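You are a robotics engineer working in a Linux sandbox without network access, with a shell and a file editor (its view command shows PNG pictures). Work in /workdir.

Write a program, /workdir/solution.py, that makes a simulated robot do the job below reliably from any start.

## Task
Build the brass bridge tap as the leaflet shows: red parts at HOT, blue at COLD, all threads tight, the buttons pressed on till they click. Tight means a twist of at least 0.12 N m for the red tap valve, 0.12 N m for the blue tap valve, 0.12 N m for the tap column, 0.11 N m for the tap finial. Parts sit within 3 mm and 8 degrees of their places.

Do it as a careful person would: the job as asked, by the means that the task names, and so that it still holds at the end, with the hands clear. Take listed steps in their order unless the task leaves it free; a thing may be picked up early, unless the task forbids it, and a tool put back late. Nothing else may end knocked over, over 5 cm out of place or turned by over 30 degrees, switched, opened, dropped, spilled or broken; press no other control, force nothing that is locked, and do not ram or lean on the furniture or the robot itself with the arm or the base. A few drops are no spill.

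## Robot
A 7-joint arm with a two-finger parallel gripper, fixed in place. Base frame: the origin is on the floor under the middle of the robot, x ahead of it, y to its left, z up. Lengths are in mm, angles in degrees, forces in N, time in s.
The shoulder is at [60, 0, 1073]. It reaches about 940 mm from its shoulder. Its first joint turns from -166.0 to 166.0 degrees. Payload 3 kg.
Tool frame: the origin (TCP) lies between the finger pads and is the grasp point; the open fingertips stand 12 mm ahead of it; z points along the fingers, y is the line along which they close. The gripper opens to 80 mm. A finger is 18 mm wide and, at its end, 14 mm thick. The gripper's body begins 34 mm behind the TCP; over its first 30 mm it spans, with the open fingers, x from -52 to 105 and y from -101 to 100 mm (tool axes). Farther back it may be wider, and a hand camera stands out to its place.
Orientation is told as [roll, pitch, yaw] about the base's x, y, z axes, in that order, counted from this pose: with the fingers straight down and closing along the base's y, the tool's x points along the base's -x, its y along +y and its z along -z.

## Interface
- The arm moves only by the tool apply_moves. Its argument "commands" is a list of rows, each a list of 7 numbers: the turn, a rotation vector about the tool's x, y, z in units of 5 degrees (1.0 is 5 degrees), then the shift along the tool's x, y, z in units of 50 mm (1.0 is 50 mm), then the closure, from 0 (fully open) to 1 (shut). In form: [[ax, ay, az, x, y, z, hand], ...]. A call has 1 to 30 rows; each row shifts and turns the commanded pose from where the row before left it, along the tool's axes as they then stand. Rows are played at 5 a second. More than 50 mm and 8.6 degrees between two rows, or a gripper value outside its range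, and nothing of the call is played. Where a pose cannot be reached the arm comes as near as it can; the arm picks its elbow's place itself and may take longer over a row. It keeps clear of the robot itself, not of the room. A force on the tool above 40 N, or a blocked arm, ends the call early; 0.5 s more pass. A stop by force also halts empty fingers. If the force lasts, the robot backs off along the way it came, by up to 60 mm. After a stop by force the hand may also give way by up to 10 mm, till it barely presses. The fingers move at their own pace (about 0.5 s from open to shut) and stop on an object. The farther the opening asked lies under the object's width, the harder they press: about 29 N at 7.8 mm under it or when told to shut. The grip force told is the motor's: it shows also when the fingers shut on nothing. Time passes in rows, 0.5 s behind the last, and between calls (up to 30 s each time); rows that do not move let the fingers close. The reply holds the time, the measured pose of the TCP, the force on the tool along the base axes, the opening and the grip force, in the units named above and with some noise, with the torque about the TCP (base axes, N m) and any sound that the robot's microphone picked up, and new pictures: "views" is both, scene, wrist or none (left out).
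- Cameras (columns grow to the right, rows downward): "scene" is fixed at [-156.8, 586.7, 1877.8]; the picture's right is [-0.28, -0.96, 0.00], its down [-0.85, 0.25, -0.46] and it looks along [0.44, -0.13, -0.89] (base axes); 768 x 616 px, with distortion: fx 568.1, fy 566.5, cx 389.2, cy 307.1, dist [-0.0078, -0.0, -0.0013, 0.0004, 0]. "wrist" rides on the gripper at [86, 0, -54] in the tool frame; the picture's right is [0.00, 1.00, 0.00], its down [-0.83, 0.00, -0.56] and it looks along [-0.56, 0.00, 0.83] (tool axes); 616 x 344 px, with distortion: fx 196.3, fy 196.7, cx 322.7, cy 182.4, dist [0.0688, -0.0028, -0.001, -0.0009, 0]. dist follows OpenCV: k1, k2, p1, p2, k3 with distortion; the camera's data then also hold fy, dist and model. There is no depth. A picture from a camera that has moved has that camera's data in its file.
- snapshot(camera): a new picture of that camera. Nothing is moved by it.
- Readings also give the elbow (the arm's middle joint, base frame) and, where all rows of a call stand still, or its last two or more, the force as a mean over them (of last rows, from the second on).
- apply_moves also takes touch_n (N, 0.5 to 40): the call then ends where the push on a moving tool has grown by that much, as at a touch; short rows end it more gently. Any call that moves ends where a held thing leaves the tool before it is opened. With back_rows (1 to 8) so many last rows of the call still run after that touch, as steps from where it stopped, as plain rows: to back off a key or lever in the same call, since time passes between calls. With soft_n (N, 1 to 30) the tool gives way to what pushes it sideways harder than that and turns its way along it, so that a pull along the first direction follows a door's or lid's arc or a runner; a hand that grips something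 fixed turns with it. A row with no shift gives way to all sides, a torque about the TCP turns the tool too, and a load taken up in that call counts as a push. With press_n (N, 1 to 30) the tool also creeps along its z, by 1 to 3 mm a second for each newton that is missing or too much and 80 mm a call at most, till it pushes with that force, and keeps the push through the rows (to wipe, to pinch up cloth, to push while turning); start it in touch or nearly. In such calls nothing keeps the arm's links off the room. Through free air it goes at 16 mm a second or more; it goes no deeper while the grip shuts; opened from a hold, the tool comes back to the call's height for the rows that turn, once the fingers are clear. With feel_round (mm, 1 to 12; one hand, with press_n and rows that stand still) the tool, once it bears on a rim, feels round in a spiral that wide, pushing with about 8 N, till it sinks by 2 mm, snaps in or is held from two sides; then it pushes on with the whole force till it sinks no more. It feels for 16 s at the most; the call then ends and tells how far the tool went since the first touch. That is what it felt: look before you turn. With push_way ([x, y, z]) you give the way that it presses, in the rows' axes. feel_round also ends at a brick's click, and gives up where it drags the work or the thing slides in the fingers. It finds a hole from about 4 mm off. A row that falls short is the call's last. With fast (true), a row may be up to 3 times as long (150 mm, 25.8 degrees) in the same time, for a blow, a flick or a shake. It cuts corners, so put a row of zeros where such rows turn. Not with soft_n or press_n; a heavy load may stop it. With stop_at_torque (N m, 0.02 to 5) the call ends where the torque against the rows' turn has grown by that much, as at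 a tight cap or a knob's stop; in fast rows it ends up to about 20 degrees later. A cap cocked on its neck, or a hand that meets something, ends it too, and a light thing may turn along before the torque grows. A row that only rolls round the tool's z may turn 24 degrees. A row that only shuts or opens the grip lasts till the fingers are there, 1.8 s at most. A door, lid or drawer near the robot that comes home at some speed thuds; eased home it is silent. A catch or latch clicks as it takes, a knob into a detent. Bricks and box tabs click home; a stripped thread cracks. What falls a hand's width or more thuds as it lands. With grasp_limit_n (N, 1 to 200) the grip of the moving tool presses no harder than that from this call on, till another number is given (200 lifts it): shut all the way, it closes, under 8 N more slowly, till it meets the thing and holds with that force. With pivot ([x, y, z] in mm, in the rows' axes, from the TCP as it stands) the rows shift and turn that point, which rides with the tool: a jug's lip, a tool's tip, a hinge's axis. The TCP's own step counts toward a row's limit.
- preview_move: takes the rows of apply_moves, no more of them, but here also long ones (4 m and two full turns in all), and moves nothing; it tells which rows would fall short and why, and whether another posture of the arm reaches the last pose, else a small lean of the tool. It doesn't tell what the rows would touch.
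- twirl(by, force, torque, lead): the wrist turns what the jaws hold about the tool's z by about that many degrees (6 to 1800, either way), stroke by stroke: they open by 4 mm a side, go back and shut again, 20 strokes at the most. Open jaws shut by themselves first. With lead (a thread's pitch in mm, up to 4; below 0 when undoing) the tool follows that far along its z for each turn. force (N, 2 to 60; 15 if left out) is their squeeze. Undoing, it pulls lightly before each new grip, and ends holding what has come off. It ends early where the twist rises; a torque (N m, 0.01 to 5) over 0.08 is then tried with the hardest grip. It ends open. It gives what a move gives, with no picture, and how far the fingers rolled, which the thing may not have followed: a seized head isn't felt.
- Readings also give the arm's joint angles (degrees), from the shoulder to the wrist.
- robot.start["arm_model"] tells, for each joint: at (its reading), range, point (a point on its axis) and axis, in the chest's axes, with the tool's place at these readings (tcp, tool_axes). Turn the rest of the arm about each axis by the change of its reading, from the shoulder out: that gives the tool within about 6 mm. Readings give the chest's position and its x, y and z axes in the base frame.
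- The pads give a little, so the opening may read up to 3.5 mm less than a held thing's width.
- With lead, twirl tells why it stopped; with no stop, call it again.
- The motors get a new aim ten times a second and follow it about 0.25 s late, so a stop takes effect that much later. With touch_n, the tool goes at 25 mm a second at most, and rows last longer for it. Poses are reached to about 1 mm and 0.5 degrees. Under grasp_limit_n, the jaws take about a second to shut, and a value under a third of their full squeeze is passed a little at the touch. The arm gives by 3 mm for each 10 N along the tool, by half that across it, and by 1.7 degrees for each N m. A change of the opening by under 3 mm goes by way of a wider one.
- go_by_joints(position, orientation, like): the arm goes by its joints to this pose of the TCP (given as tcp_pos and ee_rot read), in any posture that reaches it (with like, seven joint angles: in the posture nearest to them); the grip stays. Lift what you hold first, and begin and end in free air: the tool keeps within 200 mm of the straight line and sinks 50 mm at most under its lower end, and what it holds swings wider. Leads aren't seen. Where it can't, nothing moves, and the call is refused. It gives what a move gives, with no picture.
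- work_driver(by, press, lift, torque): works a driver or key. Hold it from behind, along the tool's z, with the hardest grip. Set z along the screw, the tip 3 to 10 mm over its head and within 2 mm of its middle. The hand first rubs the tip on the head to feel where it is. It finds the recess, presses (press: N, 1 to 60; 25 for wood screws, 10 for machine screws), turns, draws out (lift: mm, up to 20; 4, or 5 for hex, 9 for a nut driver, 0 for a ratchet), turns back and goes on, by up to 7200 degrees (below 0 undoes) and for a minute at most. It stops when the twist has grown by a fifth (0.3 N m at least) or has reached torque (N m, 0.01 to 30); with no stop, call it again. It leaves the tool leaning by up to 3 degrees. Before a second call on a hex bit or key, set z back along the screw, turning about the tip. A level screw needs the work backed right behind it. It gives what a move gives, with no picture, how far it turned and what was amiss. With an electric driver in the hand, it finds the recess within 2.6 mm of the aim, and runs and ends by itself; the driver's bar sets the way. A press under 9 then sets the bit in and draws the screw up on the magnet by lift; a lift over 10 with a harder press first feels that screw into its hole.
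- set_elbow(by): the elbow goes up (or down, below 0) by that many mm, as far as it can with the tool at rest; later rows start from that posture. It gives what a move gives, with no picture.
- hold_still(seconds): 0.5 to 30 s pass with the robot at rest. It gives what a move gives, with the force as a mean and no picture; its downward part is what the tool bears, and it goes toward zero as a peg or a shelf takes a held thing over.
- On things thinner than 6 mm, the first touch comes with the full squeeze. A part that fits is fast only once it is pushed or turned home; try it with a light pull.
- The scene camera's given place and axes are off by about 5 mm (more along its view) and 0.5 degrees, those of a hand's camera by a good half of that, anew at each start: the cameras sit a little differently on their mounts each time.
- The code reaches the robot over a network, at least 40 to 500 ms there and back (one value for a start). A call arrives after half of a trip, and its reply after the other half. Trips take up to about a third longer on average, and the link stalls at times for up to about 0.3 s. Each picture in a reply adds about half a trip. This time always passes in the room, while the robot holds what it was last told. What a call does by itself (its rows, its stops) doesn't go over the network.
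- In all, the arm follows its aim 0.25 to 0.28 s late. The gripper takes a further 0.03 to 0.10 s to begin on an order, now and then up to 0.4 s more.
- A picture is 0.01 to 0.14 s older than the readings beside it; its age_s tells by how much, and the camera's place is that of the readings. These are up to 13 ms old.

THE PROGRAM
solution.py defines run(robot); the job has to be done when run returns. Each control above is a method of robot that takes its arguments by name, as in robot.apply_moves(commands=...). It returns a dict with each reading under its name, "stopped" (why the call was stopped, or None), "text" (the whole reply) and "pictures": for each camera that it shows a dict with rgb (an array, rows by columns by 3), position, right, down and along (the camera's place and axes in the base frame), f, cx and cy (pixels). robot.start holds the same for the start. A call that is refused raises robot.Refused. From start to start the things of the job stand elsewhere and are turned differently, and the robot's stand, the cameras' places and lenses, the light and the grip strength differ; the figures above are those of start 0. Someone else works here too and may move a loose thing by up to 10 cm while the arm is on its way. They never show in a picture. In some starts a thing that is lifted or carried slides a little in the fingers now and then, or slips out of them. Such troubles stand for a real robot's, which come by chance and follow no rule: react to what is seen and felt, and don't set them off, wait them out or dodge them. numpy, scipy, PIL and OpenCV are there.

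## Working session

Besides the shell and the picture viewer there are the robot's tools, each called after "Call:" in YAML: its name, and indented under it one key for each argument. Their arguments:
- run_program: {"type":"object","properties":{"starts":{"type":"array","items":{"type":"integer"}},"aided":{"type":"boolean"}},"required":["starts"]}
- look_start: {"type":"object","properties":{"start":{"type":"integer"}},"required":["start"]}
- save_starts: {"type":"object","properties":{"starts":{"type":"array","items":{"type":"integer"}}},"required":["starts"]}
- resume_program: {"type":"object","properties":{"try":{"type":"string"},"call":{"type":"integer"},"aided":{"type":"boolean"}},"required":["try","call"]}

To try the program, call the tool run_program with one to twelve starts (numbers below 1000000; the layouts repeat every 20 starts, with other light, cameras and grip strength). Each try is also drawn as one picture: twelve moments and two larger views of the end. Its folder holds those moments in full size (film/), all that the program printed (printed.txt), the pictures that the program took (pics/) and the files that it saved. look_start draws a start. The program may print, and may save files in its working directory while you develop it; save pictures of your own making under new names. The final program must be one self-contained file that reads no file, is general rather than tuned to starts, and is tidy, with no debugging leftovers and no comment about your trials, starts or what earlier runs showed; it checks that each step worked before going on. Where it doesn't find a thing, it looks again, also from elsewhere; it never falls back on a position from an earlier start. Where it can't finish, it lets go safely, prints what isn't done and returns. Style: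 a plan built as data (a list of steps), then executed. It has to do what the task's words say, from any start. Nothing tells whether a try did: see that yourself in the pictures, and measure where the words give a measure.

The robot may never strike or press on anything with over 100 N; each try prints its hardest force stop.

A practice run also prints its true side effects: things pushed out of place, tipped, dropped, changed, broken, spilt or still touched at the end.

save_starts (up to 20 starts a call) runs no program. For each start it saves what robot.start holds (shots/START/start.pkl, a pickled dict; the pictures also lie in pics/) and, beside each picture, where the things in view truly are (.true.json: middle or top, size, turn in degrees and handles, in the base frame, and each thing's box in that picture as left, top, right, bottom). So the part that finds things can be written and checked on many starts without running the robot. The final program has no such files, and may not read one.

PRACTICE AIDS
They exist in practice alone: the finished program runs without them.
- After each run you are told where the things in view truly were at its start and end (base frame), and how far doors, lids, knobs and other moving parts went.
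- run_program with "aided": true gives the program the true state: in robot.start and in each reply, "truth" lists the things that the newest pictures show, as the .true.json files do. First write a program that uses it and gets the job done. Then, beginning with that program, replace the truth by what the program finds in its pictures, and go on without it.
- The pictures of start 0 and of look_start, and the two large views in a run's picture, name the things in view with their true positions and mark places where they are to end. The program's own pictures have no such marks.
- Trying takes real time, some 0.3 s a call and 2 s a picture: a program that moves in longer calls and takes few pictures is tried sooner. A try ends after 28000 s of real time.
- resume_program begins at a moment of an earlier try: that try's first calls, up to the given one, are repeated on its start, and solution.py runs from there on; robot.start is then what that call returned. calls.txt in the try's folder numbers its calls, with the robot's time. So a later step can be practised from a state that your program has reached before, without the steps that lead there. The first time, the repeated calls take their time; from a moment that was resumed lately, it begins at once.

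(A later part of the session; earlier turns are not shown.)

```bash
cd /workdir; cat src/f_world.py src/c_parts.py; cat dev/hooks.py dev/build.py dev/resume.py tmp/x2.py
```

```text
# ---------------------------------------------------------------- what is on the table

class World:
    """The tap as far as it is built, the scenery round it, and the parts that lie loose."""

    def __init__(self, body):
        self.body = body
        self.tap = [body]
        self.scenery = []
        self.loose = []
        self.bare_spots = np.empty((0, 3))
        self.usual_match = 0.0

    @property
    def floor(self):
        return self.body.pose.p[2]

    @property
    def things(self):
        return self.tap + self.scenery + self.loose

    def one(self, kind):
        return next(thing for thing in self.things if thing.kind is kind)

    def move_tap(self, pose):
        before = self.body.pose.inverse()
        for thing in self.tap[1:]:
            thing.pose = pose @ (before @ thing.pose)
        self.body.pose = pose

    def support(self, points, inset=0.0):
        """Heights of the level surfaces under points, not counting a rim of this width."""
        sizes = {BODY: BASE_SIZE, BOARD: BOARD_SIZE, BLOCK: BLOCK_SIZE}
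        heights = np.zeros(np.shape(points)[:-1])
        for thing in [self.body, *self.scenery]:
            if thing.kind in sizes:
                length, width, height = sizes[thing.kind]
                x, y, _ = thing.pose.to_local(points).T
                heights = np.maximum(heights, height * (outside(x, y, length, width) < -inset))
        return self.floor + heights

    def standing_spout(self, pose):
        """A spout's pose with its hub set on what is under it, and the ways in which it can then move."""
        pose = Pose((*pose.p[:2], self.support(pose.p) + 1.8), rot_z(pose.yaw) @ turn(vec(0, 1, 0), pose.tilt))
        hinge = pose.R[:, 1]
        nodding = np.r_[np.radians(np.cross(hinge, pose.R @ SPOUT.shape.centre)), hinge]
        return pose, np.column_stack([SLIDE_AND_SPIN, nodding])

    def can_rest(self, thing):
        """Whether a part can stay as it is: on something, in nothing, and with its middle borne."""
        points = thing.surface[::2]
        if (points[:, 2] - self.support(points, 2.5)).min() < -2.5:
            return False
        touching = points[:, 2] < self.support(points, -1.5) + 1.8
        for other in self.things:
            if other.kind not in (BOARD, BLOCK) and other.near(thing.centre, thing.shape.radius):
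                touching |= cKDTree(other.surface).query(points, distance_upper_bound=3)[0] < 3
        ways = circle(12).T
        return touching.any() and ((points[touching] - thing.centre)[:, :2] @ ways).max(0).min() > -1.5

    def missing(self):
        """The kinds of which some part is neither fitted nor known to lie somewhere."""
        return [kind for kind in PARTS if sum(thing.kind is kind for thing in self.things) < kind.count]

    def explain(self, views, things):
        for view in views:
            view.forget()
            for thing in things:
                view.explain(thing, 7 if thing.kind is LEAFLET else 2.5)

    def find_scenery(self, views, robot_place):
        self.explain(views, self.tap)
        pose = spot_leaflet(views, Grid(self.body.pose.p, 520, 4.0), self.floor, robot_place)[1]
        self.scenery = [Thing(LEAFLET, pose)]
        fit_edges(self.scenery, views, SLIDE_AND_SPIN, (6, 4, 3, 2), self.tap)
        self.explain(views, self.tap + self.scenery)
        for kind, size in ((BOARD, BOARD_SIZE), (BLOCK, BLOCK_SIZE)):
            board = Thing(kind, spot_board(views, Grid(self.body.pose.p, 650, 3.0), self.floor, size)[1])
            fit_edges([board], views, SLIDE_AND_SPIN, (4, 3, 2), self.things)
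            self.scenery.append(board)

    def find_peg(self, views):
        """The peg is at one of two corners of its board: under the spout, or else where it shows."""
        pegs = [Thing(PEG, self.one(BOARD).pose @ Pose(PEG_PLACE * (side, side, 1))) for side in (-1, 1)]

        def likelihood(peg):
            covered = any(part.kind is SPOUT and np.linalg.norm(part.pose.p - peg.pose.p) < 15 for part in self.loose)
            return 1.0 if covered else fit_edges([peg], Witnesses(views, peg.centre).views, SLIDE, (2, 1.5, 1.5))
        self.scenery.append(max(pegs, key=likelihood))

    def find_bare_spots(self, views):
        """Places that show plain wood, well within the spread of the things and off the block's holes."""
        grid = Grid(self.body.pose.p, 650, 5.0)
        layers, _ = grid.mosaic(views, self.floor, lambda view: view.evidence[[WOOD]] / 100)
        rows, columns = np.nonzero(ndimage.minimum_filter(layers[0], 3)[::3, ::3] > 0.2)
        spots = np.insert(grid.place(3 * rows, 3 * columns), 2, self.floor, axis=1)
        certain = [thing for thing in self.things if thing.kind not in (SEAT, SEAL)]
        sides = ConvexHull(np.vstack([thing.pose.to_world(thing.shape.hull)[:, :2] for thing in certain])).equations
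        x, y, _ = self.one(BLOCK).pose.to_local(spots).T
        off_holes = (np.abs(x) < 12) | (outside(x, y, *BLOCK_SIZE[:2]) > 0)
        spots = spots[off_holes & ((spots[:, :2] @ sides[:, :2].T + sides[:, 2]).max(1) < -30)]
        self.bare_spots = np.column_stack([spots[:, :2], self.support(spots)])

    def find_parts(self, views, place, reach):
        """Replaces what is believed of the loose parts round a place by what the views show."""
        def in_review(point):
            return np.linalg.norm((point - place)[:2]) < reach and sum(view.shows(point) for view in views) > 1
        doubted = [thing for thing in self.loose if in_review(thing.centre)]
        self.loose = [thing for thing in self.loose if thing not in doubted]
        self.explain(views, self.things)
        candidates = [(thing, Witnesses(views, thing.centre)) for thing in doubted]
        wanted = [kind for kind in PARTS if sum(thing.kind is kind for thing in self.tap) < kind.count]
        for strength, colour, witnesses in spot_colours(views, place, reach + 80, self.floor):
            if strength > (0.38 if colour == BRASS else 0.2):
                candidates += [(Thing(kind, witnesses.climb(kind.shape, pose, self.floor)[1]), witnesses)
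                               for kind in wanted if colour in kind.colours
                               for score, pose in guesses(kind, witnesses, self.floor, 2) if score > 0]
        self.accept(candidates, views)

    def accept(self, candidates, views):
        """Takes up the best (thing, witnesses) candidates in turn; kinds that vie for a place go by their edges."""
        def merit(thing, witnesses):
            return witnesses.weight(thing) * (1.0 if thing.kind in missing else 0.8)
        while candidates:
            missing = self.missing()
            merits = np.array([merit(*candidate) for candidate in candidates])
            if merits.max() < 12:
                break
            place = candidates[merits.argmax()][0].centre
            rivals = {candidates[i][0].kind: candidates[i] for i in np.argsort(merits)
                      if merits[i] > 0.65 * merits.max() and np.linalg.norm(candidates[i][0].centre - place) < 20}
            candidates = [candidate for candidate in candidates if candidate not in rivals.values()]
            clear = []
            for thing, witnesses in rivals.values():
                if witnesses.agreement(thing) > (0.2 if thing.kind in missing else 0.5):
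                    thing.clarity = self.settle(thing, views)
                    if thing.clarity > (0.115 if thing.kind in missing else 0.15):
                        clear.append((thing, witnesses))
            if clear:
                self.loose.append(max(clear, key=lambda rival: merit(*rival) * np.sqrt(rival[0].clarity))[0])
                for view in views:
                    view.explain(self.loose[-1], 2.5)

    def oddities(self, views, place, reach):
        """Places on the known table where some colour stands out that no known thing accounts for."""
        self.explain(views, self.things)
        table, places = cKDTree(self.bare_spots), []
        for _, _, witnesses in sorted(spot_colours(views, place, reach, self.floor), key=lambda seed: -seed[0]):
            if table.query(witnesses.place)[0] < 100 and not any(within(25, witnesses.place, places)):
                places.append(witnesses.place)
        return places

    def settle(self, thing, views):
        """Chooses among the ways in which a part may stand or lie there; tells how clearly it shows."""
        kind, floor = thing.kind, self.floor
        witnesses = Witnesses(views, thing.pose.at(kind.anchor))
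        options = [(witnesses.climb(kind.shape, pose, floor, spread=0.8)[1], FREE)
                   for pose in [thing.pose] + [pose for _, pose in guesses(kind, witnesses, floor, 3)]]
        options.append((thing.pose, FREE))
        if kind is SPOUT:
            lying = [Thing(kind, pose).rested(spout_flank(pose), self.support(pose.p)) for pose, _ in options
                     if abs(pose.tilt - 96) < 30]
            options += [self.standing_spout(pose) for pose, _ in options if pose.tilt < 30]
            options += [(spout.pose, SLIDE_AND_SPIN) for spout in lying]
        else:
            freedoms = SLIDE_AND_SPIN if kind.period else SLIDE
            supports = set(self.support(thing.centre + 5 * vec((1, 1, 0), (1, -1, 0), (-1, 1, 0), (-1, -1, 0))))
            for support, flip in itertools.product(supports, (0,) if kind.flips or kind.topples else (0, 180)):
                R = rot_z(thing.pose.yaw) @ turn(vec(1, 0, 0), flip)
                standing = Pose((*thing.centre[:2], support + kind.shape.high[2] * (flip > 0)), R)
                options.append((witnesses.climb(kind.shape, standing, floor, freedoms=freedoms)[1], freedoms))
        near = [other for other in self.things if other.near(thing.centre, 150)]
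        choices, merits = witnesses.rate(kind, options, near)
        for i, (choice, (_, freedoms)) in enumerate(zip(choices, options)):
            if kind.flips and choice.pose.tilt > 90:
                choice.pose = choice.pose.turned(turn(choice.pose.R[:, 0], 180), choice.centre)
            if freedoms is not FREE:
                merits[i] += 0.25 if kind in BUTTONS else 0.12
            elif kind is not SPOUT and not self.can_rest(choice):
                merits[i] -= 0.4 if choice.pose.tilt < 65 else 0.15
        thing.pose = choices[merits.argmax()].pose
        return witnesses.clarity(thing, near)

    def tap_agreement(self, views):
        """How well the bridge's brass shows where it is believed to be, and its area in view."""
        pose = self.body.pose
        net, whole = Witnesses(views, self.body.centre, spread=80).areas(BRIDGE, [pose.p], [pose.R])
        return net[0] / max(whole[0], 1), whole[0]

    def track_tap(self, views, others=()):
        """Fits the tap anew from where it was believed to be; tells whether it is there."""
        before = self.body.pose
        witnesses = Witnesses(views, self.body.centre, spread=80)
        for climb in (False, True):
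            body = Thing(BODY, witnesses.climb(BRIDGE, before, -np.inf, 1.5, 9, SLIDE_AND_SPIN)[1] if climb else before)
            self.move_tap(body.pose)
            match = fit_edges([body], views, SLIDE_AND_SPIN, (4, 3, 3, 2, 2, 1.5, 1.5), [*self.tap[1:], *others])
            self.move_tap(body.pose)
            if match > 0.45 * self.usual_match and self.tap_agreement(views)[0] > 0.42:
                return True
        self.move_tap(before)
        return False
# ---------------------------------------------------------------- the kit's shapes

POST_SPACING = 85.0
RIM_HEIGHT = 90.0
BASE_SIZE = (270.0, 110.0, 24.0)
LABEL_PLACES = {RED: vec(-85.5, -43, 24), BLUE: vec(85.5, -43, 24)}
BOARD_SIZE = (250.0, 200.0, 12.0)
PEG_PLACE = vec(-80, 70, 12)
BLOCK_SIZE = (150.0, 180.0, 18.0)
LEAFLET_WIDTH = 420.0
SPOUT_PATH = [(14, 16.9), (37, 16.2), (46, 15.6), (52, 16), (57, 17.7), (61.5, 21), (69.9, 31.9),
              (78.7, 45.1), (84, 52), (89, 56.2), (94, 58.2), (100, 59.3), (114.7, 60.7),
              (120.5, 60), (125.5, 57.8), (130, 54.2), (134, 49.3), (140.5, 37.8), (145, 28)]


def bridge_skins():
    cup = [(16.2, 58), (18.1, 68), (18.1, 90), (9.4, 90), (9.4, 70)]
    post = lathe([(26, 24), (26, 26), (14.8, 31.5), (12.5, 37), (13.4, 46)] + cup)
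    return [(BRASS, post - (POST_SPACING, 0, 0)), (BRASS, post + (POST_SPACING, 0, 0)),
            (BRASS, lathe([(0, 45), (7.8, 46), (12.7, 50.5)] + cup)),
            (BRASS, tube([(-72, 56.5), (-13, 56.5)], 8.2)), (BRASS, tube([(13, 56.5), (72, 56.5)], 8.2))]


def body_shape():
    plate = [(WALNUT, slab(BASE_SIZE[0] - 1, BASE_SIZE[1] - 1, 0, BASE_SIZE[2] - 0.5))]
    labels = [(colour, slab(50, 18, -0.4, 0) + place) for colour, place in LABEL_PLACES.items()]
    return Shape(bridge_skins() + plate + labels, voxel=1.2)


def seat_shape():
    return Shape([(WHITE, lathe([(6, 0), (8, 0), (9, 1), (9, 11), (8, 12), (4.6, 12), (4.6, 0), (6, 0)]))])


def valve_shape(colour):
    return Shape([(BRASS, lathe([(0, 0), (7.2, 0), (8.2, 1), (8.2, 9)])),
                  (BRASS, hex_prism([(8, 9), (11, 9), (11, 21), (8, 21)])),
                  (colour, lathe([(8.9, 21), (8.9, 26.8), (4.4, 26.8)])),
                  (BRASS, lathe([(4.4, 26.8), (4.4, 56.8), (3.6, 57.8), (0, 57.8)]))])


def cover_shape():
    return Shape([(BRASS, lathe([(16, 0), (17.4, 0), (18.1, 1.6), (17.4, 3), (17.4, 12), (17, 16),
                                 (15.7, 20), (13.3, 23.6), (10.6, 25.7), (10.6, 27.2), (4.5, 27.2),
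                                 (4.5, 22), (14, 16), (14, 0), (16, 0)]))])


def handle_shape():
    arm = lathe([(3.8, 9), (3.4, 14), (3.7, 18), (5.3, 21), (6, 23.5), (5.3, 26), (3, 28), (0, 28.5)])
    hub = lathe([(4.9, 0), (10.8, 0), (10.8, 15.8), (4.9, 15.8), (4.9, 0)])
    return Shape([(BRASS, hub)] + [
        (BRASS, Pose((0, 0, 8), rot_z(90 * k) @ turn(vec(0, 1, 0), 90)).to_world(arm)) for k in range(4)])


def button_shape(colour):
    return Shape([(colour, lathe([(0, 8), (4.6, 8), (4.6, 3)])),
                  (BRASS, lathe([(4.6, 3), (4.6, 0), (10.4, 0), (10.4, 0.2)])),
                  (SHADED_BRASS, lathe([(10.4, 0.2), (10.4, 4.2), (9.7, 4.2)])),
                  (colour, lathe([(10, 4.2), (10, 11), (9.2, 12.9), (7, 14.5), (3.7, 15.6), (0, 16)]))])


def column_shape():
    return Shape([(BRASS, lathe([(0, 0), (8, 0), (8, 8.8), (16.4, 8.8), (16.4, 12.2), (11.8, 16.4),
                                 (11.6, 29.7), (13.2, 33.1), (11.4, 37.9), (11.2, 54.1), (14.7, 57.9),
                                 (14.7, 63), (6.1, 63), (6.1, 117.5), (4, 118.3), (3.8, 128),
                                 (0, 128)]))], voxel=0.8)


def seal_shape():
    return Shape([(BLACK, lathe([(10, 0), (13.5, 0), (13.5, 8.4), (6.6, 8.4), (6.6, 0), (10, 0)]))])


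def spout_shape():
    hub = lathe([(8, 0), (14.2, 0), (14.2, 2), (16.2, 9.2), (17.6, 18.2), (16.3, 26.8), (14.2, 34),
                 (14.2, 36.4), (8, 36.4), (7, 35.4), (7, 1), (8, 0)])
    nozzle = Pose((145.8, 0, 25), turn(vec(0, 1, 0), -22)).to_world(
        lathe([(0, 0), (9.6, 0), (9.6, 7.5), (7.5, 8.5)]))
    return Shape([(BRASS, hub), (BRASS, tube(SPOUT_PATH, 7.5)), (BRASS, nozzle)], voxel=0.9)


def spout_flank(pose):
    """The spout's own direction that points up once it has fallen onto its lower side."""
    return unit(vec(-0.048, np.copysign(1, pose.R[2, 1]), -0.113))


def finial_shape():
    return Shape([(BRASS, lathe([(4, 9), (4, 0), (12.7, 0), (12.7, 10.6), (8.7, 14.7), (4.5, 18.9),
                                 (5, 21), (7.1, 24.3), (7.9, 27.4), (7.3, 29.7), (5.9, 31.8),
                                 (3.2, 34), (0, 35)]))])


def board_shape(length, width, height):
    return Shape([(WOOD, slab(length, width, 0, height))], voxel=2.0)


def leaflet_shape():
    """The leaning sheet and its foot, both behind its lower edge on the x axis."""
    sheet = slab(LEAFLET_WIDTH, 307, -2, 0) + (0, 153.5, 0)
    foot = slab(LEAFLET_WIDTH, 170, 0, 2, spacing=10) + (0, 88, 0)
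    return Shape([(WHITE, sheet @ turn(vec(1, 0, 0), 60).T), (WHITE, foot)], voxel=3.0)


@dataclass
class Grip:
    """A band for the pads to close across: its ends, its width, and the room that they need round it."""
    start: np.ndarray
    end: np.ndarray
    width: float
    flats: tuple = ()
    clear_width: float = 0.0

    @property
    def middle(self):
        return (self.start + self.end) / 2

    def covered(self, tool):
        """How many mm of the band lie between the pads."""
        x, _, z = tool.to_local(np.linspace(self.start, self.end, 24)).T
        return np.mean((np.abs(x) < 8) & (z > -8) & (z < 11.8)) * np.linalg.norm(self.end - self.start)


def band(bottom, top, width, **details):
    return Grip(bottom * UP, top * UP, width, **details)


@dataclass(eq=False)
class Kind:
    """What is known of a sort of thing.

    Its colours give it away in pictures, near its height anchor. It looks the same after a turn by
    period (0: by any turn), and also upside down if it flips. Let go, it rights itself from a
    tilt of up to steady. For fitting it is held by its first grip with the TCP at held_at.
    """
    name: str
    shape: Shape
    count: int = 1
    colours: tuple = (BRASS,)
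    anchor: float = 0.0
    period: float = 0.0
    flips: bool = False
    steady: float = 0.0
    held_at: np.ndarray = None
    grips: list = ()
    rest: np.ndarray = field(default_factory=lambda: np.eye(3))

    @property
    def topples(self):
        return self.steady < 20


def valve_kind(name, colour):
    return Kind(name, valve_shape(colour), 1, (colour, BRASS), 24, period=60, steady=6, held_at=27.5 * UP,
                grips=[band(9, 21, 22, flats=range(0, 360, 60), clear_width=26), band(9, 21, 24),
                       band(32, 52, 8.8, clear_width=16)])


def button_kind(name, colour):
    return Kind(name, button_shape(colour), 1, (colour, BRASS), 10, steady=30, held_at=15 * UP, grips=[band(0, 11, 21.4)])


SEAT = Kind("seat", seat_shape(), 2, (WHITE,), 6, flips=True, steady=30, held_at=17 * UP, grips=[band(1, 11, 18)])
RED_VALVE, BLUE_VALVE = valve_kind("red valve", RED), valve_kind("blue valve", BLUE)
COVER = Kind("cover", cover_shape(), 2, (BRASS,), 13, steady=35, held_at=19.5 * UP, grips=[band(1, 16, 35)])
HANDLE = Kind("handle", handle_shape(), 2, (BRASS,), 8, period=90, flips=True, steady=45, held_at=15 * UP,
              grips=[band(3, 13, 27, flats=range(45, 360, 90), clear_width=44)])
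BUTTONS = RED_BUTTON, BLUE_BUTTON = button_kind("red button", RED), button_kind("blue button", BLUE)
COLUMN = Kind("column", column_shape(), 1, (BRASS,), 30, steady=3, held_at=99 * UP,
              grips=[band(88, 110, 12.2), band(68, 88, 12.2), band(39, 53, 23)])
SEAL = Kind("seal", seal_shape(), 2, (BLACK,), 4.3, flips=True, steady=45, held_at=14.5 * UP,
            grips=[band(0, 8.6, 27.6)])
SPOUT = Kind("spout", spout_shape(), 1, (BRASS,), 18, period=360, steady=4, held_at=vec(70, 0, 37.5),
             grips=[Grip(vec(63, 0, 22), vec(77, 0, 42), 15), Grip(vec(28, 0, 16.3), vec(48, 0, 16), 15)],
             rest=turn(vec(0, 1, 0), 10))
SPOUT_HUB = band(28, 36.4, 32, flats=(-20, 0, 20, 160, 180, 200))
FINIAL = Kind("finial", finial_shape(), 1, (BRASS,), 10, steady=28, held_at=15 * UP, grips=[band(0, 10.6, 25.4)])
PARTS = [SEAT, RED_VALVE, BLUE_VALVE, COVER, HANDLE, RED_BUTTON, BLUE_BUTTON, COLUMN, SEAL, SPOUT, FINIAL]

BODY = Kind("body", body_shape(), period=360)
BRIDGE = Shape(bridge_skins(), voxel=1.2)
LEAFLET = Kind("leaflet", leaflet_shape(), period=360)
BOARD = Kind("parts board", board_shape(*BOARD_SIZE), period=180)
BLOCK = Kind("parts block", board_shape(*BLOCK_SIZE), period=180)
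PEG = Kind("peg", Shape([(WOOD, lathe([(6, 0), (6, 28), (0, 28)]))]))


@dataclass(eq=False)
class Thing:
    kind: Kind
    pose: Pose
    clarity: float = 0.5

    @property
    def shape(self):
        return self.kind.shape

    @property
    def centre(self):
        return self.pose.to_world(self.shape.centre)

    @property
    def surface(self):
        return self.pose.to_world(self.shape.points)

    def rested(self, top, height):
        """The same thing with one of its own directions turned up, and its lowest point at a height."""
        pose = self.pose.turned(swing(self.pose.R @ top, UP), self.centre)
        return Thing(self.kind, pose.moved((height - pose.to_world(self.shape.hull)[:, 2].min()) * UP))

    def near(self, point, distance):
        return np.linalg.norm(self.centre - point) < self.shape.radius + distance

    def hides(self, points, eye):
        return self.shape.blocks(self.pose.to_local(points), self.pose.to_local(eye))


# ================= practice hooks
import sys, time, pickle, json, traceback
sys.path.insert(0, '/workdir/dev')
from logrobot import Logged
_plain_run = run
NAMES = {'bridge tap body': BODY, 'valve seat': SEAT, 'valve cover': COVER, 'cross handle': HANDLE, 'spout seal': SEAL, 'swan spout': SPOUT,
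         'red tap valve': RED_VALVE, 'blue tap valve': BLUE_VALVE, 'red tap button': RED_BUTTON, 'blue tap button': BLUE_BUTTON,
         'tap column': COLUMN, 'tap finial': FINIAL}
_S = {}
def _fmt(x): return np.array2string(np.round(np.asarray(x, float), 1), separator=',', suppress_small=True).replace(' ', '')
def _vs_truth(t):
    c = [u for u in (_S['r'].seen or []) if NAMES.get(u['name']) is t.kind]
    s = f"{t.kind.name} c={_fmt(t.centre)} tilt={t.pose.tilt:.0f} m={t.clarity:.2f}"
    if c:
        u = min(c, key=lambda u: np.linalg.norm(t.centre - u['centre'])); s += f" err={_fmt(t.centre - u['centre'])} truetilt={u['tilt']}"
    return s
def _state():
    h = _S.get('hand')
    if not h: return None
    w = h.world; d = lambda ts: [(t.kind.name, t.pose.p, t.pose.R) for t in ts]
    return dict(n=_S['r'].n, tap=d(w.tap), scenery=d(w.scenery), loose=d(w.loose), held=d([h.held] if h.held else []), usual=w.usual_match,
                mount=(h.arm.camera.mount.p, h.arm.camera.mount.R), wood=h.arm.camera.wood, width=h.arm.width, held_width=h.held_width)
def _hook(owner, name, after=None, before=None):
    old = owner[name] if isinstance(owner, dict) else getattr(owner, name)
    def new(*a, **k):
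        if before: _S['r'].say(f'> {name}', before(*a, **k))
        t0 = time.process_time(); out = old(*a, **k)
        if after: _S['r'].say(f'< {name}', after(out, *a, **k), f'cpu={time.process_time() - t0:.1f}')
        return out
    owner.__setitem__(name, new) if isinstance(owner, dict) else setattr(owner, name, new)
def _held(h): return f"held p={_fmt(h.held.pose.p)} tilt={_fmt(Rotation.from_matrix(swing(-UP, h.held.pose.axis)).as_rotvec(degrees=True))}"
_old_init = Hand.__init__
def _init(s, *a): _old_init(s, *a); _S['hand'] = s
Hand.__init__ = _init
_old_look = Arm.look
def _look(s):
    f = sys._getframe(1); names = []
    while f and len(names) < 4:
        if f.f_code.co_name not in ('new', 'look_from', 'look_round', '<listcomp>'): names.append(f.f_code.co_name)
        f = f.f_back
    _S['r'].tag = dict(by=names, step=_S.get('step'), state=_state()); return _old_look(s)
Arm.look = _look
def _begin(s, step):
    _S['step'] = PLAN.index(step); return f"======== {_S['step']} {step} t={s.arm.reply['time']} cpu={time.process_time():.0f}"
_hook(Builder, 'carry_out', before=_begin)
_hook(globals(), 'locate_tap', lambda o, w, v: _vs_truth(w.body))
_hook(globals(), 'feel_height', lambda o, h: h.world.floor)
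_hook(globals(), 'calibrate', lambda o, w, c, *a: f"{o:.2f} {_vs_truth(w.body)} mount={_fmt(c.mount.p)}")
def _surveyed(h, arm):
    pickle.dump(h.world.bare_spots, open('bare.pkl', 'wb'))
    return f"missing={[k.name for k in h.world.missing()]} spots={len(h.world.bare_spots)}"
_hook(globals(), 'survey', _surveyed)
_hook(Hand, 'inspect', lambda o, *a, **k: o and _vs_truth(o))
_old_review = Hand.review
def _review(s, views, place, reach):
    pickle.dump(dict(n=_S['r'].n, count=len(views), place=place, reach=reach, state=_state()), open('reviews.pkl', 'ab')); _old_review(s, views, place, reach)
Hand.review = _review
_hook(Hand, 'sweep', before=lambda s, *a: '')
_hook(Hand, 'look_about', lambda o, s, p: [k.name for k in s.world.missing()], lambda s, p: _fmt(p))
_hook(World, 'oddities', lambda o, *a: _fmt(o))
_hook(Hand, 'find_tap', before=lambda s: '')
_hook(Hand, 'unwind', lambda o, s: s.arm.reply['joint angles'], lambda s: s.arm.reply['joint angles'])
_hook(Hand, 'pick', lambda o, s, t, g: f"{_held(s)} w={s.held_width}", lambda s, t, g: f"{t.kind.name} cost={g.cost:.1f} open={g.opening} lean={angle_between((t.pose @ g.tool).axis, -UP):.0f}")
_hook(Hand, 'slide', lambda o, s, t, g: _vs_truth(t), lambda s, t, g: _fmt(g.slide))
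_hook(Hand, 'measure_held', lambda o, s, *a, **k: _held(s))
_hook(Hand, 'put_down', lambda o, s, *a: _vs_truth(s.world.loose[-1]), lambda s, *a: '')
_hook(World, 'track_tap', lambda o, s, *a, **k: f"{o} p={_fmt(s.body.pose.p)} yaw={s.body.pose.yaw:.2f}")
_hook(Builder, 'shift', before=lambda s, t, *a, **k: t.kind.name)
_plain_foot = Builder.foot_height
def _gauged(o, s, step, views):
    if o is None: return f'{step} None views={len(views)}'
    a, b = step.spin_of(s.world.body, o)
    return f'{step} dz={o.p[2] - s.world.floor - step.home:.1f} yaw={a - b:.1f} tilt={o.tilt:.0f} views={len(views)}'
_hook(Builder, 'gauge', _gauged)
_hook(Builder, 'retake', before=lambda s, t: str(t))
_hook(Builder, 'lower', lambda o, s, *a, **k: f"{o} foot={_plain_foot(s):.1f}")
_print = print
def print(*a): _S['r'].say('PRINT', *a); _print(*a)
def run(robot):
    _S['r'] = r = Logged(robot)
    pickle.dump(robot.start, open('start.pkl', 'wb'))
    try:
        _plain_run(r)
    except Exception:
        r.say(traceback.format_exc()); _print(traceback.format_exc()[-600:])
    import resource
    r.say('end cpu', time.process_time(), 'MB', resource.getrusage(resource.RUSAGE_SELF).ru_maxrss // 1024)
import glob, sys
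parts=[open(f).read().strip('\n') for f in sorted(glob.glob('/workdir/src/*.py'))]
s='\n\n\n'.join(parts)+'\n'
if len(sys.argv)>1:
    s+=open('/workdir/dev/hooks.py').read()
    for extra in sys.argv[2:]: s+='\n'+extra+'\n'
compile(s,'solution.py','exec'); open('/workdir/solution.py','w').write(s); print(len(s.split('\n')),'lines')

# ---- practice: carry on from a saved state
from logrobot import read_pics
def resume(folder, n, first, before=None, last=None):
    def go(robot):
        folder_ = '/workdir/runs/' + folder
        st = [p for p in read_pics(folder_) if p['tag'] and p['n'] >= n][0]['tag']['state']
        KN = {k.name: k for k in PARTS + [BODY, LEAFLET, BOARD, BLOCK, PEG]}
        th = lambda ts: [Thing(KN[a], Pose(b, Rotation.from_matrix(c).as_matrix())) for a, b, c in ts]
        now = robot.start; robot.start = pickle.load(open(folder_ + '/start.pkl', 'rb'))
        arm = Arm(robot); arm._take(now); arm.width = st['width']
        arm.camera = Camera(Pose(*st['mount']), st['wood'])
        tap = th(st['tap']); W = World(tap[0]); W.tap = tap; W.scenery = th(st['scenery']); W.loose = th(st['loose']); W.usual_match = st['usual']
        W.bare_spots = pickle.load(open(folder_ + '/bare.pkl', 'rb')); pickle.dump(W.bare_spots, open('bare.pkl', 'wb'))
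        hand = Hand(arm, W); b = Builder(hand, PLAN)
        for s in PLAN[:first]:
            home = s.pose(W.body, s.home).p
            b.placed[s] = min((t for t in tap if t.kind is s.kind), key=lambda t: np.linalg.norm(t.pose.p - home))
            b.begun.add(s); b.fast.add(s); b.done.add(s)
        plain = b.carry_out; skip = set(PLAN[:first])
        def carry(step):
            if step in skip: return skip.discard(step)
            if last is not None and PLAN.index(step) > last: raise Impasse('end of practice')
            plain(step)
        b.carry_out = carry
        try:
            if before: before(b)
            b.build()
        except (Setback, Impasse) as trouble: print('Giving up', trouble)
        finally:
            b.stand_clear(); print([str(s) for s in PLAN if s not in b.done])
    globals()['_plain_run'] = go
def yaws(b, names):
    r = _S['r']; t = {}
    for u in r.snapshot(camera='wrist').get('truth') or []:
        if NAMES.get(u['name']) in names and u['centre'][2] > 1000: t[u['name'].split()[-1]] = (int(u['yaw']), int(u['centre'][2]))
    return t
def tz(arm, n=4):
    T = []
    for _ in range(n): arm.call('hold_still', seconds=0.5); T.append(arm.reply['ft_torque'][2])
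    return np.mean(T)
def probe(b, step, X, way, rows=24, each=0.5):
    arm = b.arm; wide = arm.opening; arm.grip(0); t0 = tz(arm, 3); p0 = arm.pose
    arm.play([p0.turned(rot_z(way * each * (k + 1)), p0.p) for k in range(rows)], stop_at_torque=X)
    stopped = arm.stopped; turned = wrap(heading(arm.pose.R[:, 0]) - heading(p0.R[:, 0])); t1 = arm.reply['ft_torque'][2]; t2 = tz(arm, 3)
    arm.grip(wide)
    _S['r'].say('PROBE', step.kind.name, f'X={X} way={way} t0={t0:.2f} turned={turned:.1f} t1={t1:.2f} t2={t2:.2f}', yaws(b, (step.kind, COLUMN, SPOUT)), stopped[:60])
    return stopped
_plain_tighten = Builder.tighten
def _tighten(b, step):
    _plain_tighten(b, step)
    if b.arm.pose.p[2] - b.world.floor - step.kind.held_at[2] > step.home + 4: return
    _S['r'].say('PROBE', step.kind.name, 'after twirl', yaws(b, (step.kind, COLUMN, SPOUT)))
    misses = 0
    for X in (0.06, 0.09, 0.12, 0.15, 0.18, 0.21, 0.25):
        while misses < 4 and not probe(b, step, X, -1): misses += 1
    if step.kind is not COLUMN:
        for X in (0.06, 0.09, 0.12, 0.15, 0.18, 0.21):
            if not probe(b, step, X, 1, 12): break
        for _ in range(4): probe(b, step, 0.06, 1)
Builder.tighten = _tighten
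Builder.disturbed = lambda b: []
PLAN[:] = [PLAN[i] for i in (0, 2, 10, 11, 12, 13, 14)]
_shut = Builder.gets_shut_in
Builder.gets_shut_in = lambda b, t: any(s.kind is t.kind for s in PLAN) and _shut(b, t)
```

```bash
cd /workdir; cat tmp/f1.py; ls runs | tail -30; python tmp/f1.py runs/018_* 2>&1 | cut -c1-220 | tail -60; cat dev/ed.py dev/tr.sh
```

```text
import sys; sys.path.insert(0,'dev')
from logrobot import read_pics
for run in sys.argv[1:]:
    print(run); last=None
    for p in read_pics('runs/'+run):
        if p['tag'] and (p['tag'].get('step') or 0)>=6:
            t={}
            for u in p['truth'] or []:
                if u['name'] in('tap finial','swan spout','spout seal','tap column','bridge tap body','cross handle') and (u['centre'][2]>1000 or 'body' in u['name']) and u['centre'][2]<1125: t.setdefault(u['name'].split()[-1],[]).append(int(u['yaw']))
            if t!=last and 'column' in t: print(p['n'],p['tag']['step'],t)
            last=t
011_start30
011_start31
012_start29
012_start38
013_start40
013_start42
013_start49
013_start54
014_start38
014_start42
014_start54
015_start33
015_start45
015_start47
015_start48
015_start50
015_start69
016_start41
016_start44
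016_start46
016_start51
016_start52
016_start55
016_start65
016_start70
017_start41
018_start41
019_start51
019_start55
019_start65
runs/018_start41
Traceback (most recent call last):
  File "/workdir/tmp/f1.py", line 5, in <module>
    for p in read_pics('runs/'+run):
             ~~~~~~~~~^^^^^^^^^^^^^
  File "/workdir/dev/logrobot.py", line 24, in read_pics
    with open(path+'/pics.pkl','rb') as f:
         ~~~~^^^^^^^^^^^^^^^^^^^^^^^
FileNotFoundError: [Errno 2] No such file or directory: 'runs/runs/018_start41/pics.pkl'
def sub(name,old,new,count=1):
    p=f'/workdir/src/{name}.py'; s=open(p).read()
    assert s.count(old)>=1,(name,old[:70]); assert count!=1 or s.count(old)==1,('many',name,old[:70])
    open(p,'w').write(s.replace(old,new))
def swap(name,start,end,new):
    """replaces from the line containing start up to (not including) end"""
    p=f'/workdir/src/{name}.py'; s=open(p).read(); assert s.count(start)==1,(s.count(start),start)
    i=s.index(start); j=s.index(end,i+len(start)) if end else len(s)
    open(p,'w').write(s[:i]+new+s[j:])
#!/bin/bash
# trace summary: tr.sh run [from-step] [to-step] [width]
awk -v a="${2:--1}" -v b="${3:-99}" 'BEGIN{s=-1} /========/{s=$5} s>=a && s<=b' $1/trace.txt | grep -E "^#|twirl|stopped|heard|reach|press" | sed 's/the force on the tool changed by as much as was asked.*got/TOUCH/; s/apply_ comma/n/; s/; the commanded pose is now the measured one//; s/ cpu=0\.[0-9]$//; s/ r=\[[^]]*\]//; s/mean force: \[[^]]*\]//' | cut -c1-${4:-220}
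```

```bash
cd /workdir; python tmp/f1.py 018_start41 016_start44 016_start46 016_start51 016_start52 016_start55 016_start65 019_start51 019_start55 019_start65 2>&1 | cut -c1-200 | awk '/^0[0-9][0-9]_/{print; next} /spout/ {print}' | sed "s/'//g; s/body: \[[-0-9]*\]/&/" | head -150
```

```text
018_start41
44 12 {body: [-45], handle: [135, 152], seal: [-83], spout: [-23], column: [-9]}
66 13 {body: [-45], handle: [135, 152], seal: [-83, -46], spout: [-23], column: [-9]}
94 14 {body: [-45], handle: [135, 152], seal: [-84, -47], spout: [-24], column: [-9]}
97 14 {body: [-45], handle: [135, 152], seal: [-85, -48], spout: [-25], column: [-9], finial: [-10]}
100 14 {body: [-45], handle: [135, 152], seal: [-87, -51], spout: [-28], column: [-9], finial: [-58]}
103 14 {body: [-45], handle: [135, 152], seal: [-87, -53], spout: [-28], column: [-9], finial: [-128]}
106 14 {body: [-45], handle: [135, 152], seal: [-87, -53], spout: [-29], column: [-9], finial: [-134]}
109 14 {body: [-45], handle: [135, 152], seal: [-88, -54], spout: [-30], column: [-10], finial: [-139]}
112 14 {body: [-45], handle: [135, 152], seal: [-90, -56], spout: [-31], column: [-12], finial: [-145]}
115 14 {body: [-45], handle: [135, 152], seal: [-92, -58], spout: [-34], column: [-14], finial: [-149]}
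118 14 {body: [-45], handle: [135, 152], seal: [-96, -65], spout: [-39], column: [-17], finial: [-158]}
121 14 {body: [-45], handle: [135, 152], seal: [-100, -69], spout: [-43], column: [-20], finial: [-163]}
138 14 {body: [-45], handle: [135, 152], seal: [-100, -71], spout: [-45], column: [-20], finial: [-164]}
145 14 {body: [-45], handle: [135, 152], seal: [-101, -74], spout: [-48], column: [-20], finial: [-167]}
152 14 {body: [-45], handle: [135, 152], seal: [-102, -77], spout: [-51], column: [-20], finial: [-170]}
159 14 {body: [-45], handle: [135, 152], seal: [-103, -80], spout: [-54], column: [-20], finial: [-172]}
166 14 {body: [-45], handle: [135, 152], seal: [-105, -83], spout: [-57], column: [-20], finial: [-175]}
173 14 {body: [-45], handle: [135, 152], seal: [-106, -86], spout: [-60], column: [-20], finial: [-178]}
180 14 {body: [-45], handle: [135, 152], seal: [-108, -89], spout: [-63], column: [-20], finial: [180]}
187 14 {body: [-45], handle: [135, 152], seal: [-110, -92], spout: [-66], column: [-20], finial: [177]}
194 14 {body: [-45], handle: [135, 152], spout: [-70], seal: [-95], column: [-20], finial: [175]}
199 14 {body: [-45], handle: [135, 152], seal: [-111, -95], spout: [-70], column: [-20], finial: [175]}
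236 14 {body: [-45], handle: [135, 152], seal: [-110, -94], spout: [-68], column: [-18], finial: [177]}
243 14 {body: [-45], handle: [135, 152], seal: [-108, -92], spout: [-66], column: [-17], finial: [179]}
250 14 {body: [-45], handle: [135, 152], seal: [-107, -90], spout: [-64], column: [-15], finial: [-179]}
257 14 {body: [-45], handle: [135, 152], seal: [-105, -88], spout: [-63], column: [-14], finial: [-177]}
264 14 {body: [-45], handle: [135, 152], seal: [-103, -86], spout: [-61], column: [-12], finial: [-175]}
271 14 {body: [-45], handle: [135, 152], seal: [-100, -83], spout: [-58], column: [-9], finial: [-171]}
278 14 {body: [-45], handle: [135, 152], seal: [-97, -80], spout: [-55], column: [-6], finial: [-168]}
285 14 {body: [-45], handle: [135, 152], seal: [-95, -77], spout: [-52], column: [-4], finial: [-166]}
292 14 {body: [-45], handle: [135, 152], seal: [-92, -74], spout: [-49], column: [0], finial: [-162]}
299 14 {body: [-45], handle: [135, 152], seal: [-88, -71], spout: [-46], column: [3], finial: [-159]}
306 14 {body: [-45], handle: [135, 152], seal: [-91, -74], spout: [-49], column: [0], finial: [-162]}
313 14 {body: [-45], handle: [135, 152], seal: [-94, -77], spout: [-52], column: [-3], finial: [-164]}
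320 14 {body: [-45], handle: [135, 152], seal: [-97, -80], spout: [-54], column: [-6], finial: [-167]}
327 14 {body: [-45], handle: [135, 152], seal: [-100, -83], spout: [-57], column: [-8], finial: [-170]}
334 14 {body: [-45], handle: [135, 152], seal: [-103, -86], spout: [-60], column: [-11], finial: [-173]}
341 14 {body: [-45], handle: [135, 152], seal: [-105, -88], spout: [-63], column: [-14], finial: [-175]}
348 14 {body: [-45], handle: [135, 152], seal: [-108, -91], spout: [-65], column: [-16], finial: [-178]}
355 14 {body: [-45], handle: [135, 152], seal: [-111, -94], spout: [-69], column: [-19], finial: [179]}
016_start44
398 12 {body: [-53], handle: [37, 37], spout: [-52], seal: [-120], column: [-2]}
422 13 {body: [-53], handle: [37, 37], seal: [-168, -120], spout: [-52], column: [-2]}
445 14 {body: [-53], handle: [37, 37], seal: [176, -131], spout: [-64], column: [-10], finial: [48]}
474 12 {body: [-53], handle: [37, 37], seal: [-173, -128], spout: [-53], column: [-10], finial: [59]}
016_start46
415 12 {body: [-64], handle: [118, 26], seal: [26], spout: [-64], column: [-136]}
442 13 {body: [-64], handle: [118, 26], seal: [26, -154], spout: [-64], column: [-136]}
464 14 {body: [-64], handle: [118, 26], seal: [24, -156], spout: [-68], column: [-136], finial: [164]}
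016_start51
350 12 {body: [-131], handle: [49, -40], seal: [-87], spout: [-130], column: [110]}
367 13 {body: [-131], handle: [49, -40], seal: [-87, 78], spout: [-130], column: [110]}
405 14 {body: [-131], handle: [49, -40], seal: [-92, 72], spout: [-136], column: [109], finial: [-86]}
426 12 {body: [-131], handle: [49, -40], seal: [-90, 77], spout: [-130], column: [109], finial: [-81]}
016_start52
402 12 {body: [-42], handle: [-42, 48], spout: [-44], seal: [-49], column: [-140]}
417 12 {body: [-42], handle: [-42, 48], spout: [-42], seal: [-49], column: [-140]}
445 13 {body: [-42], handle: [-42, 48], seal: [62, -49], spout: [-41], column: [-140]}
468 14 {body: [-42], handle: [-42, 48], seal: [49, -56], spout: [-51], column: [-142], finial: [-8]}
490 12 {body: [-42], handle: [-42, 48], seal: [56, -55], spout: [-44], column: [-142], finial: [3]}
505 12 {body: [-42], handle: [-42, 48], seal: [58, -56], spout: [-43], column: [-142], finial: [7]}
016_start55
391 12 {body: [-45], handle: [-44, -44], spout: [-44], seal: [68], column: [105]}
408 13 {body: [-45], handle: [-44, -44], seal: [-4, 68], spout: [-44], column: [105]}
435 14 {body: [-45], handle: [-44, -44], seal: [-20, 59], spout: [-56], column: [102], finial: [119]}
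453 14 {body: [-45], handle: [-44, -44], seal: [-27, 54], spout: [-62], column: [99], finial: [109]}
469 14 {body: [-45], handle: [-44, -44], seal: [-28, 54], spout: [-63], column: [99], finial: [106]}
492 12 {body: [-45], handle: [-44, -44], seal: [-11, 59], spout: [-45], column: [99], finial: [124]}
016_start65
375 12 {body: [-39], handle: [-129, 51], spout: [-54], seal: [-152], column: [122]}
389 12 {body: [-39], handle: [-129, 51], spout: [-37], seal: [-149], column: [122]}
410 13 {body: [-39], handle: [-129, 51], seal: [127, -149], spout: [-37], column: [122]}
426 13 {body: [-39], handle: [-129, 51], seal: [127, -149], spout: [-36], column: [122]}
443 13 {body: [-39], handle: [-129, 51], seal: [127, -149], spout: [-37], column: [122]}
469 14 {body: [-39], handle: [-129, 51], seal: [122, -150], spout: [-39], column: [122], finial: [-44]}
019_start51
402 6 {body: [-131], seal: [-91, 158], spout: [-130], column: [51]}
435 6 {body: [-131], seal: [-92, 153], spout: [-133], column: [51], finial: [-177]}
465 6 {body: [-131], seal: [-92, 153], spout: [-134], column: [51], finial: [-177]}
475 6 {body: [-131], seal: [-93, 153], spout: [-134], column: [51], finial: [-177]}
485 6 {body: [-131], seal: [-93, 153], spout: [-134], column: [51], finial: [-178]}
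555 6 {body: [-131], seal: [-92, 153], spout: [-133], column: [51], finial: [-177]}
565 6 {body: [-131], seal: [-92, 154], spout: [-133], column: [52], finial: [-177]}
585 6 {body: [-131], seal: [-92, 154], spout: [-133], column: [52], finial: [-176]}
605 6 {body: [-131], seal: [-91, 154], spout: [-132], column: [52], finial: [-176]}
019_start55
480 6 {body: [-45], seal: [103, 77], spout: [-45], column: [84]}
499 6 {body: [-45], seal: [93, 71], spout: [-53], column: [82], finial: [-74]}
509 6 {body: [-45], seal: [93, 70], spout: [-53], column: [81], finial: [-75]}
519 6 {body: [-45], seal: [92, 70], spout: [-53], column: [81], finial: [-75]}
529 6 {body: [-45], seal: [92, 69], spout: [-54], column: [80], finial: [-76]}
539 6 {body: [-45], seal: [91, 69], spout: [-54], column: [80], finial: [-76]}
549 6 {body: [-45], seal: [91, 69], spout: [-54], column: [80], finial: [-77]}
559 6 {body: [-45], seal: [91, 69], spout: [-55], column: [80], finial: [-77]}
569 6 {body: [-45], seal: [90, 69], spout: [-55], column: [80], finial: [-78]}
589 6 {body: [-45], seal: [91, 69], spout: [-55], column: [80], finial: [-78]}
629 6 {body: [-45], seal: [95, 72], spout: [-51], column: [82], finial: [-72]}
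019_start65
445 6 {body: [-39], seal: [169, -21], spout: [-38], column: [62]}
463 6 {body: [-39], seal: [170, -20], spout: [-38], column: [62]}
469 6 {body: [-39], seal: [168, -20], spout: [-37], column: [62], finial: [-68]}
499 6 {body: [-39], seal: [168, -20], spout: [-37], column: [62], finial: [-69]}
529 6 {body: [-39], seal: [168, -20], spout: [-37], column: [62], finial: [-70]}
539 6 {body: [-39], seal: [167, -20], spout: [-38], column: [62], finial: [-70]}
549 6 {body: [-39], seal: [168, -20], spout: [-37], column: [62], finial: [-70]}
569 6 {body: [-39], seal: [168, -19], spout: [-37], column: [62], finial: [-70]}
579 6 {body: [-39], seal: [169, -19], spout: [-37], column: [63], finial: [-70]}
589 6 {body: [-39], seal: [169, -19], spout: [-36], column: [63], finial: [-70]}
599 6 {body: [-39], seal: [170, -18], spout: [-35], column: [64], finial: [-69]}
629 6 {body: [-39], seal: [170, -18], spout: [-35], column: [64], finial: [-68]}
639 6 {body: [-39], seal: [171, -18], spout: [-35], column: [64], finial: [-68]}
```

```bash
cd /workdir; grep -n "PROBE\|retake\|gauge\|====" runs/018_start41/trace.txt | cut -c1-230 | tail -50
```

```text
1:# > carry_out ======== 11 seal at the middle post t=865.1 cpu=2
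35:# < gauge seal at the middle post dz=-2.3 yaw=0.0 tilt=0 views=1 cpu=0.5
36:# > carry_out ======== 12 spout at the middle post t=911.4 cpu=6
64:# < gauge spout at the middle post dz=1.7 yaw=-0.1 tilt=0 views=1 cpu=1.0
65:# > carry_out ======== 13 seal at the middle post t=960.9 cpu=14
95:# < gauge seal at the middle post dz=1.4 yaw=0.0 tilt=0 views=1 cpu=0.5
180:# < gauge spout at the middle post dz=-1.2 yaw=-0.2 tilt=0 views=2 cpu=1.3
270:# < gauge finial at the middle post dz=0.5 yaw=0.0 tilt=0 views=2 cpu=0.4
```

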